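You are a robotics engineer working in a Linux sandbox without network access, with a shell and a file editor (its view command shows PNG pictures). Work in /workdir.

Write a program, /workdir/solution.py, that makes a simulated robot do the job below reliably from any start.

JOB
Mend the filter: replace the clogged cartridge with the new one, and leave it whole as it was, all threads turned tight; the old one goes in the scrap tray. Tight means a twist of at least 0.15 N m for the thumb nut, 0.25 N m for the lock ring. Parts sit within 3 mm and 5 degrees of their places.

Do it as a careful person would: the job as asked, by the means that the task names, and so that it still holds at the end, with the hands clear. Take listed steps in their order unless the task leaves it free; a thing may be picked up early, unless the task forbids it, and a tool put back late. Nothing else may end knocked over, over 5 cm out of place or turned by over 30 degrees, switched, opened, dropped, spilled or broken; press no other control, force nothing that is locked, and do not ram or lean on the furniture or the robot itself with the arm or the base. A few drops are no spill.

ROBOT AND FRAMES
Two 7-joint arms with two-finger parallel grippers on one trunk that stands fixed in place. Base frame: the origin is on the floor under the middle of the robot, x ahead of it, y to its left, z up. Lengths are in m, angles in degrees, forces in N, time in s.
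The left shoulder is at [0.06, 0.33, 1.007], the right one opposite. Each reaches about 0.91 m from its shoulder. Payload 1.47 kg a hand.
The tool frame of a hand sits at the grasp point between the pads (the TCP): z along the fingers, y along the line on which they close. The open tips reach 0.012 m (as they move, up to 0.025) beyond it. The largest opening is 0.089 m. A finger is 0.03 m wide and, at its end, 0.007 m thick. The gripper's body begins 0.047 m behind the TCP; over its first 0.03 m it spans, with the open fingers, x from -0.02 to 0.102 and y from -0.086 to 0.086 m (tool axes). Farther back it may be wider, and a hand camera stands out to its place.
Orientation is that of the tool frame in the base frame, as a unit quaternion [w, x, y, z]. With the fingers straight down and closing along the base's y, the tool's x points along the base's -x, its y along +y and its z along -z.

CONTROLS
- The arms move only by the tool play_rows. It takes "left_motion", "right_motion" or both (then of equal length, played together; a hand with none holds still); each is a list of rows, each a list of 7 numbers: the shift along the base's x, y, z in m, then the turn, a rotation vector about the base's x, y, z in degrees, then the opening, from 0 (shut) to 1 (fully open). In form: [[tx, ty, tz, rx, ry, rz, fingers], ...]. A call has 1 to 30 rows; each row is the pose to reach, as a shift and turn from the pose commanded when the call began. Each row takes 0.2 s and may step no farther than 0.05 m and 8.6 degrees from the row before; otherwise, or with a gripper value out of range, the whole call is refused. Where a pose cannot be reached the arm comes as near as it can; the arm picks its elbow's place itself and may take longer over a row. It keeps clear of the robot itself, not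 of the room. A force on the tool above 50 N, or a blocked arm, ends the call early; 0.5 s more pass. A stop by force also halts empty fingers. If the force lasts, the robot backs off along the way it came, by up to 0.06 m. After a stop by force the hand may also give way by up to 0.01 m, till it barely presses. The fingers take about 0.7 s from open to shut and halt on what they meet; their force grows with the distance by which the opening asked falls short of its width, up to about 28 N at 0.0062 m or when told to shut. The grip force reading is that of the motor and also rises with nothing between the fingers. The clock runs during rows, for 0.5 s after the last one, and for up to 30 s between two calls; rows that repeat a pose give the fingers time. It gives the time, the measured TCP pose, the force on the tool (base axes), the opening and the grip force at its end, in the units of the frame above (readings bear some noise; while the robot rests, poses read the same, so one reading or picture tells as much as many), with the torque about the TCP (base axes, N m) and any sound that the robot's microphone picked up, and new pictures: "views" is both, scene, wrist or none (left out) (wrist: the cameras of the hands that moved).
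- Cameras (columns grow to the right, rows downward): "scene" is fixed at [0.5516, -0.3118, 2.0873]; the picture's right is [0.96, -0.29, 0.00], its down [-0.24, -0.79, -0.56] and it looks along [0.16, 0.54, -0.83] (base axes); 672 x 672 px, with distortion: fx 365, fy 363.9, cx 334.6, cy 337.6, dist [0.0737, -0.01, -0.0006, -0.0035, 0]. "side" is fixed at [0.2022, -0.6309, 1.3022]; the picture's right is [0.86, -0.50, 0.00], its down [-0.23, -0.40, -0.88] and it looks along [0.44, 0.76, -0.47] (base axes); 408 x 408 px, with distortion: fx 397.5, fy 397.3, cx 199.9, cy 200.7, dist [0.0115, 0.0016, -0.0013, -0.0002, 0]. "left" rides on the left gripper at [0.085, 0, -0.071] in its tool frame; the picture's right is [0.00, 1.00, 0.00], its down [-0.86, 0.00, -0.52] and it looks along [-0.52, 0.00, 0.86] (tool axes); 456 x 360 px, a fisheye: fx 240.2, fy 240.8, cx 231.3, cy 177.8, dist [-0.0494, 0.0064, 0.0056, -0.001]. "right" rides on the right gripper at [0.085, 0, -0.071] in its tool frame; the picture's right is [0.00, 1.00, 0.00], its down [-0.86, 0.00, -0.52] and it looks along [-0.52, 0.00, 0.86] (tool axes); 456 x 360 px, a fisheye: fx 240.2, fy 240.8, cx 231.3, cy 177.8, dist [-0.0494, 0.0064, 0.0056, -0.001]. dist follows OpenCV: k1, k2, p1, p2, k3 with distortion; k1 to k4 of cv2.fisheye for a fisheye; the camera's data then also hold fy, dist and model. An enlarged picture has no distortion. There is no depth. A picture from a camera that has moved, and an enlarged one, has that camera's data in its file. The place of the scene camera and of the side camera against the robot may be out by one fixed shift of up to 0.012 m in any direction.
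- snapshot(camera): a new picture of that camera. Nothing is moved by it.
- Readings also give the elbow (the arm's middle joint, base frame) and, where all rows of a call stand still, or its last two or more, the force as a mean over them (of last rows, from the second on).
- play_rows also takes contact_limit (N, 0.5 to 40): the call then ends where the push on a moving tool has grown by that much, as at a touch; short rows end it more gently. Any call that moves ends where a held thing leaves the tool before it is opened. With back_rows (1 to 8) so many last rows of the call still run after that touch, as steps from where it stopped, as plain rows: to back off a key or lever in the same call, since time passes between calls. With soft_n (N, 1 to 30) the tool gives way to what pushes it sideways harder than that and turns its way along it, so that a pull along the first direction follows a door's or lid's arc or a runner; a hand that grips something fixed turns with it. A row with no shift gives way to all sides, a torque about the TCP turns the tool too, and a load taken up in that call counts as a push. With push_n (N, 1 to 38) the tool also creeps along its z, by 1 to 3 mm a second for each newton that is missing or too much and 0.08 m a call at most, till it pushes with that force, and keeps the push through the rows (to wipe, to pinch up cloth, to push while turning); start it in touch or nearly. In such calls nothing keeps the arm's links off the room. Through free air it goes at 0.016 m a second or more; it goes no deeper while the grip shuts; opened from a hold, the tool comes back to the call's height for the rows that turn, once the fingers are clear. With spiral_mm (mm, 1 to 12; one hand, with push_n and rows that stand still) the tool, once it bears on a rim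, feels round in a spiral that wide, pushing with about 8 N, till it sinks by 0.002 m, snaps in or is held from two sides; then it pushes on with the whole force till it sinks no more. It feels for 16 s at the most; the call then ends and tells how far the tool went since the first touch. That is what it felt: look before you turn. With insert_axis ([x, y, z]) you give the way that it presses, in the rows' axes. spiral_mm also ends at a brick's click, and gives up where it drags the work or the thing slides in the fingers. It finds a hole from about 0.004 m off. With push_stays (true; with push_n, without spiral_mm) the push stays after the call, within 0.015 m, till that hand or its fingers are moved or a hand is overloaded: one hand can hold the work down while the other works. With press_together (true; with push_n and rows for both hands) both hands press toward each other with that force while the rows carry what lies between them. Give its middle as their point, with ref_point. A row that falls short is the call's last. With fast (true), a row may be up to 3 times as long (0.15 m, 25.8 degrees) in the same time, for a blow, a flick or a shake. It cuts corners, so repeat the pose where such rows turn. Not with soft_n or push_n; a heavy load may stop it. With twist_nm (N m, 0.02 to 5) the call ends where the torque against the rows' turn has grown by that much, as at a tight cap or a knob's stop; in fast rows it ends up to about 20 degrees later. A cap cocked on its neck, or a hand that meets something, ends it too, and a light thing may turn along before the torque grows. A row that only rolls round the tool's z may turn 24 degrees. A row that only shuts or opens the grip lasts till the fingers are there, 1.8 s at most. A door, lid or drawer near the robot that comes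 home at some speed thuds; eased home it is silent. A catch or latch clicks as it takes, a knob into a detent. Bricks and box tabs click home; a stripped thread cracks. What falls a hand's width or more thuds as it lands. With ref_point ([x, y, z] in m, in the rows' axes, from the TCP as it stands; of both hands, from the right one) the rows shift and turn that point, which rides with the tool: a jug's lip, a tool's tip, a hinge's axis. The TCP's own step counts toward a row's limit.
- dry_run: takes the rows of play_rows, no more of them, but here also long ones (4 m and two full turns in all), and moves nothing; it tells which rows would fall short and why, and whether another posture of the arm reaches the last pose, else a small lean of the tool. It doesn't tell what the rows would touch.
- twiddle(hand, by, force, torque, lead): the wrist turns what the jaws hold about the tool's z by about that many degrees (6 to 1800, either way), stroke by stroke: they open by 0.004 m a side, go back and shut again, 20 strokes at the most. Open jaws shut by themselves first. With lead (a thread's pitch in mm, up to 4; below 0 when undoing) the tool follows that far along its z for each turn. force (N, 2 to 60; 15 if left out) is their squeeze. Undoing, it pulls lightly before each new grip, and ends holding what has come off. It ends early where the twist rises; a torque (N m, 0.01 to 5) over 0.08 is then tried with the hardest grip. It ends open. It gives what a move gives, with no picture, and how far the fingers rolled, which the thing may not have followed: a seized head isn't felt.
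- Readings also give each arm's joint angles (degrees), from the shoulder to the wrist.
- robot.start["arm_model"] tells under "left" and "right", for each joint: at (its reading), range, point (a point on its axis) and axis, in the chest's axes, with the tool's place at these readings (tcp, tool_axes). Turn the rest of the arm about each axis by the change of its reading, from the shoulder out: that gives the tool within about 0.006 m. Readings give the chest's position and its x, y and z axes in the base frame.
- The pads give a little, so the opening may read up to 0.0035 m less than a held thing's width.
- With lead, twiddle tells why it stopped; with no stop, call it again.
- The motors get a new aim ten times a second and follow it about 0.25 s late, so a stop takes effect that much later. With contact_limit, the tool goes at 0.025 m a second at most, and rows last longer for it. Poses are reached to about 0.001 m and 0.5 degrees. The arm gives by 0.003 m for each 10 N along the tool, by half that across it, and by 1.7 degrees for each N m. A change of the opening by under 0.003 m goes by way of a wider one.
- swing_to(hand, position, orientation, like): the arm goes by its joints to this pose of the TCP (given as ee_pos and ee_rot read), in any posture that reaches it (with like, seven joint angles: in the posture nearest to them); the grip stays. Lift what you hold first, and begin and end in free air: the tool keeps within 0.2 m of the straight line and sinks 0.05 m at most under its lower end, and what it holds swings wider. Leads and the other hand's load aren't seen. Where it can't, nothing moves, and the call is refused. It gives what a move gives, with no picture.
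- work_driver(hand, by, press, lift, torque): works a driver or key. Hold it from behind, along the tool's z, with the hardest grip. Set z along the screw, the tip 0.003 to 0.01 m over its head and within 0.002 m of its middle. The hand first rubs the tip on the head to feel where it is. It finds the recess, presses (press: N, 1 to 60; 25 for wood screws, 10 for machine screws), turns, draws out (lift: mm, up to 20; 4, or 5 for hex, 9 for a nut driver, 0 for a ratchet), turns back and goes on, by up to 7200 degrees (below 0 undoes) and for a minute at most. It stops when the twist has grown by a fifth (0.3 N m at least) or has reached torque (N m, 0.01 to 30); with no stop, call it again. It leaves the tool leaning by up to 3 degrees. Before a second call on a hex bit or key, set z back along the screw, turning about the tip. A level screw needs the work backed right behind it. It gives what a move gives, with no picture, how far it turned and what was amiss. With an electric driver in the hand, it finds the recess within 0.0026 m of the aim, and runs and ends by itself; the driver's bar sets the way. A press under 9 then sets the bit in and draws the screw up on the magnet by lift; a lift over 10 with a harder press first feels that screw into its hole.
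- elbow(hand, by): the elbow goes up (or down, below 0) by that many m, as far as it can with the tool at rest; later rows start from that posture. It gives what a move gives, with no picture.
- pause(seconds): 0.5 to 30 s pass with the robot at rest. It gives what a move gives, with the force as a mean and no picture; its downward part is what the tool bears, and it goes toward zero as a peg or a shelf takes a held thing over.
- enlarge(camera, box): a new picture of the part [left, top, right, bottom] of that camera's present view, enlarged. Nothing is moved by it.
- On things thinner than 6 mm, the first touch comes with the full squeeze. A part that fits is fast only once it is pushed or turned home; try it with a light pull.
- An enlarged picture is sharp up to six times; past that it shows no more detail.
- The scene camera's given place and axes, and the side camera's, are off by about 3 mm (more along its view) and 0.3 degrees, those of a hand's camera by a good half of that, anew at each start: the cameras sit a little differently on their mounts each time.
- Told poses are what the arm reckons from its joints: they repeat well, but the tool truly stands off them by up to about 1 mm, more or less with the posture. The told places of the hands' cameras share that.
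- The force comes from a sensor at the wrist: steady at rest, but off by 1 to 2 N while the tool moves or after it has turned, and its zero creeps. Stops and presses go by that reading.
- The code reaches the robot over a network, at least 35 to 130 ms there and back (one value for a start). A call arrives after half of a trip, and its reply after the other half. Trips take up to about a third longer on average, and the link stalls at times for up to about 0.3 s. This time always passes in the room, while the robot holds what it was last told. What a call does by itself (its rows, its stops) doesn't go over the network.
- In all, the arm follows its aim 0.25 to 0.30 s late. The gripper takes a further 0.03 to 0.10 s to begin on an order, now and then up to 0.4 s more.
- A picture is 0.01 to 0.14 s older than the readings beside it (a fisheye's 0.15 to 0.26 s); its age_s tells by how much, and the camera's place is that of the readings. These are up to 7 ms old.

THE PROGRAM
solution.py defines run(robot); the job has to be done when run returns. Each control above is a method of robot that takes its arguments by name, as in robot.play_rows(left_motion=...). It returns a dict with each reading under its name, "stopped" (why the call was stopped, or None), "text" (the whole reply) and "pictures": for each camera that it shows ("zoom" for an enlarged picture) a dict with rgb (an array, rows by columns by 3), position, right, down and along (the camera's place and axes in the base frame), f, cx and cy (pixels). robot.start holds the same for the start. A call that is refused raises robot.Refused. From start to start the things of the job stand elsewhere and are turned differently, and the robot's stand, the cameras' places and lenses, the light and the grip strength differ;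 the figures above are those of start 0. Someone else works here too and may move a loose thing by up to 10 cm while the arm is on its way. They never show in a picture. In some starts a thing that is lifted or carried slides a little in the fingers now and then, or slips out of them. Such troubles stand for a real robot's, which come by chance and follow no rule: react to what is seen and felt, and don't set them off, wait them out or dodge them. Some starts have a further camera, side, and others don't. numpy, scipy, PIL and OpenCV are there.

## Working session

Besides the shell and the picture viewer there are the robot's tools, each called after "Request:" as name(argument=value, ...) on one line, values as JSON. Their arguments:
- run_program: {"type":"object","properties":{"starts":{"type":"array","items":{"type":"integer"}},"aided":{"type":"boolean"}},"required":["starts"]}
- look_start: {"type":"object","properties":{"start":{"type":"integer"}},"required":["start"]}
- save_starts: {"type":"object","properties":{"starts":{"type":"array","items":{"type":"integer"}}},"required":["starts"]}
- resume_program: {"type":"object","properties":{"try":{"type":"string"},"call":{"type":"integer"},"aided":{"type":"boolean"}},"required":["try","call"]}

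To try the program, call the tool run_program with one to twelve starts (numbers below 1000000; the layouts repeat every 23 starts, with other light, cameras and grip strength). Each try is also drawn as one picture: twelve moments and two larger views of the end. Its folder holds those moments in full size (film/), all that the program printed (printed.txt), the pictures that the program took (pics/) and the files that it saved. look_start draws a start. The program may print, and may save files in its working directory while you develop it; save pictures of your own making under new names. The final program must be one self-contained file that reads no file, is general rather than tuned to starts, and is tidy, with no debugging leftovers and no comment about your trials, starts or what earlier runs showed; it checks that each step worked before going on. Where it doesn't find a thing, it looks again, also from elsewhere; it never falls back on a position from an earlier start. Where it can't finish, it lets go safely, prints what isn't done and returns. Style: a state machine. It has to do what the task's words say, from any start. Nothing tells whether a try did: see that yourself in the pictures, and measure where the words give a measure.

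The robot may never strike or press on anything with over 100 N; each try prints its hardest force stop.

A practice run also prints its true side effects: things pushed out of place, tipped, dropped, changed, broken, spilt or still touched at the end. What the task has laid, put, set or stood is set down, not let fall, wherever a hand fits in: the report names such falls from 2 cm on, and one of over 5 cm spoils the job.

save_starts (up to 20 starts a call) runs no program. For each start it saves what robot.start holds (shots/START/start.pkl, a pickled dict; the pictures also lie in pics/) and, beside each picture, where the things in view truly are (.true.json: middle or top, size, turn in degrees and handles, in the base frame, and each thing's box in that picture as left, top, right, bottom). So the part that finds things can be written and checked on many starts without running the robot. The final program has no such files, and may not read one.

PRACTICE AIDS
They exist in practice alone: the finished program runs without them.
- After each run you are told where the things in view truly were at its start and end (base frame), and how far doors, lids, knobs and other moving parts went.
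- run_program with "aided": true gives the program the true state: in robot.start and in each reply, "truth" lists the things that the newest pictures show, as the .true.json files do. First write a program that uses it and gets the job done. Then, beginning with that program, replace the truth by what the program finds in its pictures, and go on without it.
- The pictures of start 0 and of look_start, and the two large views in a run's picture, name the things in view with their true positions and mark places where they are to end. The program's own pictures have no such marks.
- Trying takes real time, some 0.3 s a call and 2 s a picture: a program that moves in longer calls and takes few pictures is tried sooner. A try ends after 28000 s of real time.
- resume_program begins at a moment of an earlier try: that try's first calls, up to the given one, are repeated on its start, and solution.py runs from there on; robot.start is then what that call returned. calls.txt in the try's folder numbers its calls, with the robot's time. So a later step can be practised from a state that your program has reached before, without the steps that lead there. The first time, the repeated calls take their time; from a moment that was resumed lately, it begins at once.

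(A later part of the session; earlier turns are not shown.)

Request:
run_program(starts=[72,73,74,75,76,77,78,79,80,81,82,83], aided=true)

```text
start 72: the program ran to its end; ended at 1142 s after 580 calls; force stops 0; side effects: none; picture: runs/023_start72/film.png
truly, at the start (base frame, m): filter head middle [0.723, 0.149, 0.829], turned -51.0 degrees; new cartridge middle [0.668, 0.277, 0.785], turned -175.0 degrees; end disc middle [0.723, 0.149, 0.893], turned -51.0 degrees; filter dome middle [0.723, 0.149, 0.866], turned -51.0 degrees; thumb nut middle [0.723, 0.149, 0.904], turned -51.0 degrees; lock ring middle [0.723, 0.149, 0.81], turned -51.0 degrees; clogged cartridge middle [0.723, 0.149, 0.852], turned -51.0 degrees; filter scrap top [0.707, -0.202, 0.753], turned -88.0 degrees
truly, at the end (base frame, m): filter head middle [0.726, 0.159, 0.829], turned -3.0 degrees; new cartridge middle [0.727, 0.159, 0.852], turned 171.0 degrees; end disc middle [0.726, 0.159, 0.893], turned -144.0 degrees; filter dome middle [0.726, 0.158, 0.866], turned -50.0 degrees; thumb nut middle [0.726, 0.159, 0.904], turned 35.0 degrees; lock ring middle [0.726, 0.159, 0.81], turned -17.0 degrees; clogged cartridge middle [0.697, -0.205, 0.789], turned 100.0 degrees; filter scrap top [0.708, -0.202, 0.753], turned -88.0 degrees; filter board middle [0.699, 0.037, 0.744], turned -88.0 degrees
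PARK_NUT: the thumb nut slipped out
PARK_NUT: the thumb nut does not come free
PARK_NUT: the thumb nut does not come free
PARK_NUT: the thumb nut does not come free
injected ('scrap_old', 'move', 'scrap', 1, 0.8080895814467326)
SCRAP_OLD: the clogged cartridge slipped out
injected ('fit_new', 'move', 'lift', 1, 0.36092008123071545)
FIT_NEW: the new cartridge slipped out
injected ('fit_nut', 'move', 'thread_on', 1, 0.6443233599046423)
FIT_NUT: the thumb nut slipped out
FIT_NUT: the fingers missed the thumb nut
The filter is mended.
visits {'UNDO_NUT': 4, 'PARK_NUT': 5, 'SCRAP_OLD': 2, 'FIT_NEW': 2, 'FIT_NUT': 4} real 1870

start 73: the program ran to its end; ended at 753 s after 469 calls; force stops 0; side effects: filter nut on the floor; picture: runs/023_start73/film.png
truly, at the start (base frame, m): filter head middle [0.701, 0.115, 0.829], turned -100.0 degrees; new cartridge middle [0.665, 0.37, 0.785], turned -143.0 degrees; end disc middle [0.701, 0.115, 0.893], turned -100.0 degrees; filter dome middle [0.701, 0.115, 0.866], turned -100.0 degrees; thumb nut middle [0.701, 0.115, 0.904], turned -100.0 degrees; lock ring middle [0.701, 0.115, 0.81], turned -100.0 degrees; clogged cartridge middle [0.701, 0.115, 0.852], turned -100.0 degrees; filter scrap top [0.666, -0.169, 0.753], turned -95.0 degrees
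truly, at the end (base frame, m): filter head middle [0.702, 0.115, 0.829], turned -99.0 degrees; new cartridge middle [0.703, 0.115, 0.852], turned -167.0 degrees; end disc middle [0.702, 0.116, 0.893], turned -10.0 degrees; filter dome middle [0.74, 0.28, 0.804], turned -85.0 degrees; thumb nut middle [0.153, 0.355, 0.012], turned 123.0 degrees; lock ring middle [0.741, 0.279, 0.758], turned -8.0 degrees; clogged cartridge middle [0.667, -0.17, 0.789], turned -91.0 degrees; filter scrap top [0.666, -0.169, 0.753], turned -95.0 degrees; filter board middle [0.685, 0.07, 0.744], turned -95.0 degrees
injected ('park_disc', 'move', 'set_down', 1, 0.32532174319412976)
PARK_DISC: the end disc slipped out
injected ('fit_new', 'move', 'lift', 1, 0.4260780371674741)
FIT_NEW: the new cartridge slipped out
injected ('fit_nut', 'move', 'thread_on', 1, 0.7337035101770071)
FIT_NUT: the thumb nut slipped out
FIT_NUT: the thumb nut is nowhere to be seen
FIT_NUT: the thumb nut is nowhere to be seen
FIT_NUT: the thumb nut is nowhere to be seen
FIT_NUT: the thumb nut is nowhere to be seen
FIT_NUT: the thumb nut is nowhere to be seen
FIT_NUT: the thumb nut is nowhere to be seen
FIT_NUT: the thumb nut is nowhere to be seen
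FIT_NUT: the thumb nut is nowhere to be seen
FIT_NUT: the thumb nut is nowhere to be seen
FIT_NUT: the thumb nut is nowhere to be seen
FIT_NUT: the thumb nut is nowhere to be seen
FIT_NUT: the thumb nut is nowhere to be seen
FIT_NUT: the thumb nut is nowhere to be seen
FIT_NUT: the thumb nut is nowhere to be seen
FIT_NUT: the thumb nut is nowhere to be seen
Gave up at FIT_NUT. Not done: tightening the thumb nut; putting the dome back; tightening the lock ring
visits {'PARK_DISC': 2, 'FIT_NEW': 3, 'FIT_NUT': 16} real 1133

start 74: the program ran to its end; ended at 1309 s after 697 calls; force stops 0; side effects: none; picture: runs/023_start74/film.png
truly, at the start (base frame, m): filter head middle [0.702, 0.219, 0.829], turned -87.0 degrees; new cartridge middle [0.671, 0.366, 0.785], turned 106.0 degrees; end disc middle [0.702, 0.219, 0.893], turned -87.0 degrees; filter dome middle [0.702, 0.219, 0.866], turned -87.0 degrees; thumb nut middle [0.702, 0.219, 0.904], turned -87.0 degrees; lock ring middle [0.702, 0.219, 0.81], turned -87.0 degrees; clogged cartridge middle [0.702, 0.219, 0.852], turned -87.0 degrees; filter scrap top [0.722, -0.082, 0.753], turned -84.0 degrees
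truly, at the end (base frame, m): filter head middle [0.703, 0.221, 0.829], turned -87.0 degrees; new cartridge middle [0.703, 0.221, 0.852], turned 43.0 degrees; end disc middle [0.703, 0.221, 0.893], turned -82.0 degrees; filter dome middle [0.703, 0.221, 0.866], turned -87.0 degrees; thumb nut middle [0.703, 0.221, 0.904], turned -50.0 degrees; lock ring middle [0.703, 0.221, 0.81], turned -23.0 degrees; clogged cartridge middle [0.725, -0.08, 0.789], turned -78.0 degrees; filter scrap top [0.722, -0.081, 0.753], turned -84.0 degrees; filter board middle [0.697, 0.157, 0.744], turned -84.0 degrees
PARK_NUT: the thumb nut slipped out
injected ('park_disc', 'move', 'set_down', 1, 0.6356721686189957)
PARK_DISC: the end disc slipped out
injected ('fit_new', 'move', 'lift', 1, 0.935388217387815)
FIT_NEW: the new cartridge slipped out
injected ('fit_new', 'move', 'thread_on', 1, 0.5077295660837772)
FIT_NEW: the new cartridge slipped out
FIT_NUT: the thumb nut slipped out
FIT_NUT: the thumb nut slipped out
FIT_NUT: the thumb nut slipped out
The filter is mended.
visits {'PARK_NUT': 2, 'PARK_DISC': 2, 'FIT_NEW': 5, 'FIT_NUT': 10} real 2206

start 75: the program ran to its end; ended at 970 s after 531 calls; force stops 0; side effects: none; picture: runs/023_start75/film.png
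truly, at the start (base frame, m): filter head middle [0.645, 0.184, 0.829], turned -61.0 degrees; new cartridge middle [0.609, 0.337, 0.785], turned 170.0 degrees; end disc middle [0.645, 0.184, 0.893], turned -61.0 degrees; filter dome middle [0.645, 0.184, 0.866], turned -61.0 degrees; thumb nut middle [0.645, 0.184, 0.904], turned -61.0 degrees; lock ring middle [0.645, 0.184, 0.81], turned -61.0 degrees; clogged cartridge middle [0.645, 0.184, 0.852], turned -61.0 degrees; filter scrap top [0.694, -0.104, 0.753], turned -84.0 degrees
truly, at the end (base frame, m): filter head middle [0.646, 0.183, 0.829], turned -61.0 degrees; new cartridge middle [0.647, 0.183, 0.852], turned 155.0 degrees; end disc middle [0.647, 0.183, 0.893], turned -118.0 degrees; filter dome middle [0.647, 0.184, 0.866], turned -68.0 degrees; thumb nut middle [0.646, 0.183, 0.904], turned 36.0 degrees; lock ring middle [0.646, 0.183, 0.81], turned 0.0 degrees; clogged cartridge middle [0.696, -0.104, 0.789], turned -50.0 degrees; filter scrap top [0.694, -0.105, 0.753], turned -84.0 degrees; filter board middle [0.668, 0.134, 0.744], turned -84.0 degrees
injected ('park_dome', 'move', 'set_down', 1, 0.40999647975412)
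PARK_DOME: the dome slipped out
injected ('fit_disc', 'move', 'thread_on', 1, 0.531454137611815)
FIT_DISC: the end disc slipped out
FIT_DISC: the fingers missed the end disc
injected ('fit_nut', 'move', 'lift', 1, 0.9200442384400493)
FIT_NUT: the thumb nut slipped out
The filter is mended.
visits {'PARK_DOME': 2, 'FIT_DISC': 4, 'FIT_NUT': 2, 'FIT_DOME': 2} real 1558

start 76: the program ran to its end; ended at 915 s after 436 calls; force stops 0; side effects: none; picture: runs/023_start76/film.png
truly, at the start (base frame, m): filter head middle [0.682, 0.116, 0.829], turned -113.0 degrees; new cartridge middle [0.824, 0.217, 0.785], turned -139.0 degrees; end disc middle [0.682, 0.116, 0.893], turned -113.0 degrees; filter dome middle [0.682, 0.116, 0.866], turned -113.0 degrees; thumb nut middle [0.682, 0.116, 0.904], turned -113.0 degrees; lock ring middle [0.682, 0.116, 0.81], turned -113.0 degrees; clogged cartridge middle [0.682, 0.116, 0.852], turned -113.0 degrees; filter scrap top [0.723, -0.16, 0.753], turned -86.0 degrees
truly, at the end (base frame, m): filter head middle [0.684, 0.115, 0.829], turned -113.0 degrees; new cartridge middle [0.684, 0.115, 0.852], turned -153.0 degrees; end disc middle [0.684, 0.115, 0.893], turned -119.0 degrees; filter dome middle [0.684, 0.115, 0.866], turned -115.0 degrees; thumb nut middle [0.684, 0.115, 0.904], turned -15.0 degrees; lock ring middle [0.684, 0.115, 0.81], turned -52.0 degrees; clogged cartridge middle [0.725, -0.16, 0.789], turned -115.0 degrees; filter scrap top [0.724, -0.161, 0.753], turned -86.0 degrees; filter board middle [0.708, 0.079, 0.744], turned -86.0 degrees
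injected ('park_disc', 'move', 'set_down', 1, 0.6442217957892326)
PARK_DISC: the end disc slipped out
injected ('fit_new', 'move', 'lift', 1, 0.7000315082511324)
FIT_NEW: the new cartridge slipped out
injected ('fit_dome', 'move', 'lift', 1, 0.5972281035289668)
FIT_DOME: the dome slipped out
The filter is mended.
visits {'PARK_DISC': 2, 'FIT_NEW': 2, 'FIT_DOME': 2} real 1836

start 77: the program ran to its end; ended at 976 s after 496 calls; force stops 0; side effects: none; picture: runs/023_start77/film.png
truly, at the start (base frame, m): filter head middle [0.667, 0.122, 0.829], turned -88.0 degrees; new cartridge middle [0.721, 0.459, 0.785], turned -6.0 degrees; end disc middle [0.667, 0.122, 0.893], turned -88.0 degrees; filter dome middle [0.667, 0.122, 0.866], turned -88.0 degrees; thumb nut middle [0.667, 0.122, 0.904], turned -88.0 degrees; lock ring middle [0.667, 0.122, 0.81], turned -88.0 degrees; clogged cartridge middle [0.667, 0.122, 0.852], turned -88.0 degrees; filter scrap top [0.681, -0.078, 0.753], turned -96.0 degrees
truly, at the end (base frame, m): filter head middle [0.669, 0.121, 0.829], turned -88.0 degrees; new cartridge middle [0.67, 0.121, 0.852], turned -37.0 degrees; end disc middle [0.669, 0.121, 0.893], turned 77.0 degrees; filter dome middle [0.669, 0.121, 0.866], turned -93.0 degrees; thumb nut middle [0.669, 0.121, 0.904], turned -59.0 degrees; lock ring middle [0.669, 0.121, 0.81], turned -28.0 degrees; clogged cartridge middle [0.683, -0.078, 0.789], turned -90.0 degrees; filter scrap top [0.682, -0.079, 0.753], turned -96.0 degrees; filter board middle [0.709, 0.16, 0.744], turned -96.0 degrees
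injected ('park_dome', 'move', 'set_down', 1, 0.6203542147055469)
PARK_DOME: the dome slipped out
PARK_NUT: the thumb nut slipped out
PARK_NUT: the thumb nut does not come free
PARK_NUT: the thumb nut does not come free
injected ('fit_disc', 'move', 'lift', 1, 0.4366473419140706)
FIT_DISC: the end disc slipped out
injected ('fit_disc', 'move', 'thread_on', 1, 0.5845798390036102)
FIT_DISC: the end disc slipped out
The filter is mended.
visits {'PARK_DOME': 2, 'UNDO_NUT': 3, 'PARK_NUT': 4, 'FIT_DISC': 4} real 1775

start 78: the program ran to its end; ended at 1213 s after 602 calls; force stops 0; side effects: none; picture: runs/023_start78/film.png
truly, at the start (base frame, m): filter head middle [0.705, 0.248, 0.829], turned -106.0 degrees; new cartridge middle [0.598, 0.39, 0.785], turned -157.0 degrees; end disc middle [0.705, 0.248, 0.893], turned -106.0 degrees; filter dome middle [0.705, 0.248, 0.866], turned -106.0 degrees; thumb nut middle [0.705, 0.248, 0.904], turned -106.0 degrees; lock ring middle [0.705, 0.248, 0.81], turned -106.0 degrees; clogged cartridge middle [0.705, 0.248, 0.852], turned -106.0 degrees; filter scrap top [0.683, 0.036, 0.753], turned -89.0 degrees
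truly, at the end (base frame, m): filter head middle [0.707, 0.25, 0.829], turned -106.0 degrees; new cartridge middle [0.708, 0.249, 0.852], turned 82.0 degrees; end disc middle [0.707, 0.249, 0.893], turned -104.0 degrees; filter dome middle [0.707, 0.25, 0.866], turned -106.0 degrees; thumb nut middle [0.707, 0.25, 0.904], turned -3.0 degrees; lock ring middle [0.707, 0.25, 0.81], turned -93.0 degrees; clogged cartridge middle [0.681, 0.04, 0.789], turned 153.0 degrees; filter scrap top [0.684, 0.038, 0.753], turned -89.0 degrees; filter board middle [0.678, 0.277, 0.744], turned -89.0 degrees; scrap tray middle [0.684, 0.038, 0.764], turned -89.0 degrees
injected ('scrap_old', 'move', 'set_down', 1, 0.4800970921511474)
SCRAP_OLD: the clogged cartridge slipped out
injected ('fit_new', 'move', 'thread_on', 1, 0.6214033734702)
FIT_NEW: the new cartridge slipped out
injected ('fit_nut', 'move', 'thread_on', 1, 0.4511685379939516)
FIT_NUT: the thumb nut slipped out
The filter is mended.
visits {'SCRAP_OLD': 2, 'FIT_NEW': 3, 'FIT_NUT': 2} real 2260

start 79: the program ran to its end; ended at 827 s after 476 calls; force stops 0; side effects: filter nut on the floor; picture: runs/023_start79/film.png
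truly, at the start (base frame, m): filter head middle [0.724, 0.284, 0.829], turned -114.0 degrees; new cartridge middle [0.69, 0.444, 0.785], turned 100.0 degrees; end disc middle [0.724, 0.284, 0.893], turned -114.0 degrees; filter dome middle [0.724, 0.284, 0.866], turned -114.0 degrees; thumb nut middle [0.724, 0.284, 0.904], turned -114.0 degrees; lock ring middle [0.724, 0.284, 0.81], turned -114.0 degrees; clogged cartridge middle [0.724, 0.284, 0.852], turned -114.0 degrees; filter scrap top [0.689, -0.044, 0.753], turned -94.0 degrees
truly, at the end (base frame, m): filter head middle [0.726, 0.284, 0.829], turned -114.0 degrees; new cartridge middle [0.726, 0.284, 0.852], turned -51.0 degrees; end disc middle [0.725, 0.284, 0.893], turned -128.0 degrees; filter dome middle [0.66, 0.14, 0.804], turned -128.0 degrees; thumb nut middle [0.731, 0.582, 0.012], turned -99.0 degrees; lock ring middle [0.66, 0.14, 0.758], turned -56.0 degrees; clogged cartridge middle [0.681, -0.043, 0.789], turned -9.0 degrees; filter scrap top [0.69, -0.045, 0.753], turned -94.0 degrees; filter board middle [0.708, 0.195, 0.744], turned -94.0 degrees
injected ('scrap_old', 'move', 'set_down', 1, 0.6148662620985544)
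SCRAP_OLD: the clogged cartridge slipped out
injected ('fit_new', 'move', 'thread_on', 1, 0.5599945146448608)
FIT_NEW: the new cartridge slipped out
injected ('fit_nut', 'move', 'thread_on', 1, 0.7404757488445097)
FIT_NUT: the thumb nut slipped out
FIT_NUT: the thumb nut is nowhere to be seen
FIT_NUT: the thumb nut is nowhere to be seen
FIT_NUT: the thumb nut is nowhere to be seen
FIT_NUT: the thumb nut is nowhere to be seen
FIT_NUT: the thumb nut is nowhere to be seen
FIT_NUT: the thumb nut is nowhere to be seen
FIT_NUT: the thumb nut is nowhere to be seen
FIT_NUT: the thumb nut is nowhere to be seen
FIT_NUT: the thumb nut is nowhere to be seen
FIT_NUT: the thumb nut is nowhere to be seen
FIT_NUT: the thumb nut is nowhere to be seen
FIT_NUT: the thumb nut is nowhere to be seen
FIT_NUT: the thumb nut is nowhere to be seen
FIT_NUT: the thumb nut is nowhere to be seen
FIT_NUT: the thumb nut is nowhere to be seen
Gave up at FIT_NUT. Not done: tightening the thumb nut; putting the dome back; tightening the lock ring
visits {'SCRAP_OLD': 2, 'FIT_NEW': 3, 'FIT_NUT': 16} real 1210

start 80: the program ran to its end; ended at 1126 s after 577 calls; force stops 0; side effects: none; picture: runs/023_start80/film.png
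truly, at the start (base frame, m): filter head middle [0.671, 0.224, 0.829], turned -113.0 degrees; new cartridge middle [0.706, 0.029, 0.785], turned -53.0 degrees; end disc middle [0.671, 0.224, 0.893], turned -113.0 degrees; filter dome middle [0.671, 0.224, 0.866], turned -113.0 degrees; thumb nut middle [0.671, 0.224, 0.904], turned -113.0 degrees; lock ring middle [0.671, 0.224, 0.81], turned -113.0 degrees; clogged cartridge middle [0.671, 0.224, 0.852], turned -113.0 degrees; filter scrap top [0.664, -0.12, 0.753], turned -95.0 degrees; scrap tray middle [0.664, -0.12, 0.764], turned -95.0 degrees
truly, at the end (base frame, m): filter head middle [0.673, 0.225, 0.829], turned -113.0 degrees; new cartridge middle [0.673, 0.225, 0.852], turned -39.0 degrees; end disc middle [0.672, 0.225, 0.893], turned -157.0 degrees; filter dome middle [0.673, 0.225, 0.866], turned 24.0 degrees; thumb nut middle [0.673, 0.225, 0.904], turned -95.0 degrees; lock ring middle [0.673, 0.225, 0.81], turned 51.0 degrees; clogged cartridge middle [0.666, -0.12, 0.789], turned -125.0 degrees; filter scrap top [0.665, -0.119, 0.753], turned -95.0 degrees; filter board middle [0.688, 0.119, 0.744], turned -95.0 degrees
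injected ('park_nut', 'move', 'set_down', 1, 0.36714231934469715)
PARK_NUT: the thumb nut slipped out
FIT_DISC: the fingers missed the end disc
injected ('fit_nut', 'move', 'lift', 1, 0.7016947330608864)
FIT_NUT: the thumb nut slipped out
injected ('fit_dome', 'move', 'thread_on', 1, 0.5996448762028864)
FIT_DOME: the dome slipped out
FIT_DOME: no way was found to set the dome down
The filter is mended.
visits {'PARK_NUT': 2, 'FIT_DISC': 2, 'FIT_NUT': 5, 'FIT_DOME': 3} real 1880

start 81: the program ran to its end; ended at 749 s after 453 calls; force stops 0; side effects: filter nut on the floor; picture: runs/023_start81/film.png
truly, at the start (base frame, m): filter head middle [0.65, 0.168, 0.829], turned -126.0 degrees; new cartridge middle [0.716, 0.502, 0.785], turned -134.0 degrees; end disc middle [0.65, 0.168, 0.893], turned -126.0 degrees; filter dome middle [0.65, 0.168, 0.866], turned -126.0 degrees; thumb nut middle [0.65, 0.168, 0.904], turned -126.0 degrees; lock ring middle [0.65, 0.168, 0.81], turned -126.0 degrees; clogged cartridge middle [0.65, 0.168, 0.852], turned -126.0 degrees; filter scrap top [0.666, -0.04, 0.753], turned -92.0 degrees
truly, at the end (base frame, m): filter head middle [0.65, 0.167, 0.829], turned -126.0 degrees; new cartridge middle [0.65, 0.167, 0.852], turned -164.0 degrees; end disc middle [0.65, 0.167, 0.893], turned -124.0 degrees; filter dome middle [0.68, 0.32, 0.804], turned -111.0 degrees; thumb nut middle [0.373, 0.708, 0.012], turned -76.0 degrees; lock ring middle [0.68, 0.32, 0.758], turned -35.0 degrees; clogged cartridge middle [0.662, -0.04, 0.789], turned -7.0 degrees; filter scrap top [0.666, -0.041, 0.753], turned -92.0 degrees; filter board middle [0.676, 0.199, 0.744], turned -92.0 degrees; scrap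 tray middle [0.666, -0.041, 0.764], turned -92.0 degrees
injected ('scrap_old', 'move', 'scrap', 1, 0.6614794366677466)
SCRAP_OLD: the clogged cartridge slipped out
injected ('fit_nut', 'move', 'thread_on', 1, 0.7093532823874116)
FIT_NUT: the thumb nut slipped out
FIT_NUT: the thumb nut is nowhere to be seen
FIT_NUT: the thumb nut is nowhere to be seen
FIT_NUT: the thumb nut is nowhere to be seen
FIT_NUT: the thumb nut is nowhere to be seen
FIT_NUT: the thumb nut is nowhere to be seen
FIT_NUT: the thumb nut is nowhere to be seen
FIT_NUT: the thumb nut is nowhere to be seen
FIT_NUT: the thumb nut is nowhere to be seen
FIT_NUT: the thumb nut is nowhere to be seen
FIT_NUT: the thumb nut is nowhere to be seen
FIT_NUT: the thumb nut is nowhere to be seen
FIT_NUT: the thumb nut is nowhere to be seen
FIT_NUT: the thumb nut is nowhere to be seen
FIT_NUT: the thumb nut is nowhere to be seen
FIT_NUT: the thumb nut is nowhere to be seen
Gave up at FIT_NUT. Not done: tightening the thumb nut; putting the dome back; tightening the lock ring
visits {'SCRAP_OLD': 2, 'FIT_NUT': 16} real 1156

start 82: the program ran to its end; ended at 1140 s after 640 calls; force stops 0; side effects: none; picture: runs/023_start82/film.png
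truly, at the start (base frame, m): filter head middle [0.674, 0.117, 0.829], turned -75.0 degrees; new cartridge middle [0.804, 0.17, 0.785], turned 9.0 degrees; end disc middle [0.674, 0.117, 0.893], turned -75.0 degrees; filter dome middle [0.674, 0.117, 0.866], turned -75.0 degrees; thumb nut middle [0.674, 0.117, 0.904], turned -75.0 degrees; lock ring middle [0.674, 0.117, 0.81], turned -75.0 degrees; clogged cartridge middle [0.674, 0.117, 0.852], turned -75.0 degrees; filter scrap top [0.666, -0.2, 0.753], turned -94.0 degrees
truly, at the end (base frame, m): filter head middle [0.674, 0.119, 0.829], turned -75.0 degrees; new cartridge middle [0.674, 0.119, 0.852], turned 31.0 degrees; end disc middle [0.674, 0.12, 0.893], turned -159.0 degrees; filter dome middle [0.674, 0.12, 0.866], turned -75.0 degrees; thumb nut middle [0.674, 0.119, 0.904], turned -72.0 degrees; lock ring middle [0.674, 0.119, 0.81], turned -15.0 degrees; clogged cartridge middle [0.668, -0.199, 0.789], turned -67.0 degrees; filter scrap top [0.666, -0.199, 0.753], turned -94.0 degrees; filter board middle [0.684, 0.04, 0.744], turned -94.0 degrees
injected ('park_nut', 'move', 'set_down', 1, 0.5969166603666795)
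PARK_NUT: the thumb nut slipped out
PARK_NUT: the fingers missed the thumb nut
injected ('fit_disc', 'move', 'thread_on', 1, 0.42410423942698894)
FIT_DISC: the end disc slipped out
FIT_DISC: the end disc keeps eluding the hand
FIT_DISC: the fingers missed the end disc
FIT_DISC: the end disc cannot be reached
FIT_DISC: the end disc cannot be reached
injected ('fit_nut', 'move', 'lift', 1, 0.4048042562159847)
FIT_NUT: the thumb nut slipped out
The filter is mended.
visits {'PARK_NUT': 4, 'FIT_DISC': 7, 'FIT_NUT': 2} real 2017

start 83: the program ran to its end; ended at 721 s after 583 calls; force stops 0; side effects: none; picture: runs/023_start83/film.png
truly, at the start (base frame, m): filter head middle [0.667, 0.203, 0.829], turned -82.0 degrees; new cartridge middle [0.704, 0.448, 0.785], turned 42.0 degrees; end disc middle [0.667, 0.203, 0.893], turned -82.0 degrees; filter dome middle [0.667, 0.203, 0.866], turned -82.0 degrees; thumb nut middle [0.667, 0.203, 0.904], turned -82.0 degrees; lock ring middle [0.667, 0.203, 0.81], turned -82.0 degrees; clogged cartridge middle [0.667, 0.203, 0.852], turned -82.0 degrees; filter scrap top [0.647, -0.108, 0.753], turned -93.0 degrees
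truly, at the end (base frame, m): filter head middle [0.668, 0.204, 0.829], turned -82.0 degrees; new cartridge middle [0.704, 0.448, 0.785], turned 42.0 degrees; end disc middle [0.646, 0.16, 0.766], turned -47.0 degrees; filter dome middle [0.62, 0.361, 0.804], turned -68.0 degrees; thumb nut middle [0.641, 0.06, 0.755], turned -20.0 degrees; lock ring middle [0.621, 0.36, 0.758], turned 7.0 degrees; clogged cartridge middle [0.668, 0.204, 0.852], turned -82.0 degrees; filter scrap top [0.647, -0.108, 0.753], turned -93.0 degrees; filter board middle [0.66, 0.132, 0.744], turned -93.0 degrees
injected ('park_nut', 'move', 'set_down', 1, 0.4079334173963925)
PARK_NUT: the thumb nut slipped out
PARK_DISC: the end disc slipped out
PARK_DISC: the end disc cannot be reached
PARK_DISC: the end disc cannot be reached
PARK_DISC: the end disc cannot be reached
PARK_DISC: the end disc cannot be reached
PARK_DISC: the end disc is nowhere to be seen
PARK_DISC: the end disc is nowhere to be seen
PARK_DISC: the end disc is nowhere to be seen
PARK_DISC: the end disc is nowhere to be seen
PARK_DISC: the end disc is nowhere to be seen
PARK_DISC: the end disc is nowhere to be seen
PARK_DISC: the end disc is nowhere to be seen
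PARK_DISC: the end disc is nowhere to be seen
PARK_DISC: the end disc is nowhere to be seen
PARK_DISC: the end disc is nowhere to be seen
PARK_DISC: the end disc is nowhere to be seen
Gave up at PARK_DISC. Not done: putting the clogged cartridge in the scrap tray; fitting the new cartridge; putting the end disc back; tightening the thumb nut; putting the dome back; tightening the lock ring
visits {'PARK_NUT': 2, 'PARK_DISC': 16} real 1470
```

```bash
cd /workdir; ls; ls runs | tail -20; wc -l dev/p*.py
```

```text
__pycache__
dev
pics
runs
shots
solution.py
start0
v
019_start67
019_start68
019_start69
019_start70
019_start71
020_start62
021_start69
022_start69
023_start72
023_start73
023_start74
023_start75
023_start76
023_start77
023_start78
023_start79
023_start80
023_start81
023_start82
023_start83
  180 dev/p1_base.py
  224 dev/p2_vision.py
  189 dev/p3_bench.py
  254 dev/p4_hand.py
  427 dev/p5_work.py
  449 dev/p6_job.py
 1723 total
```

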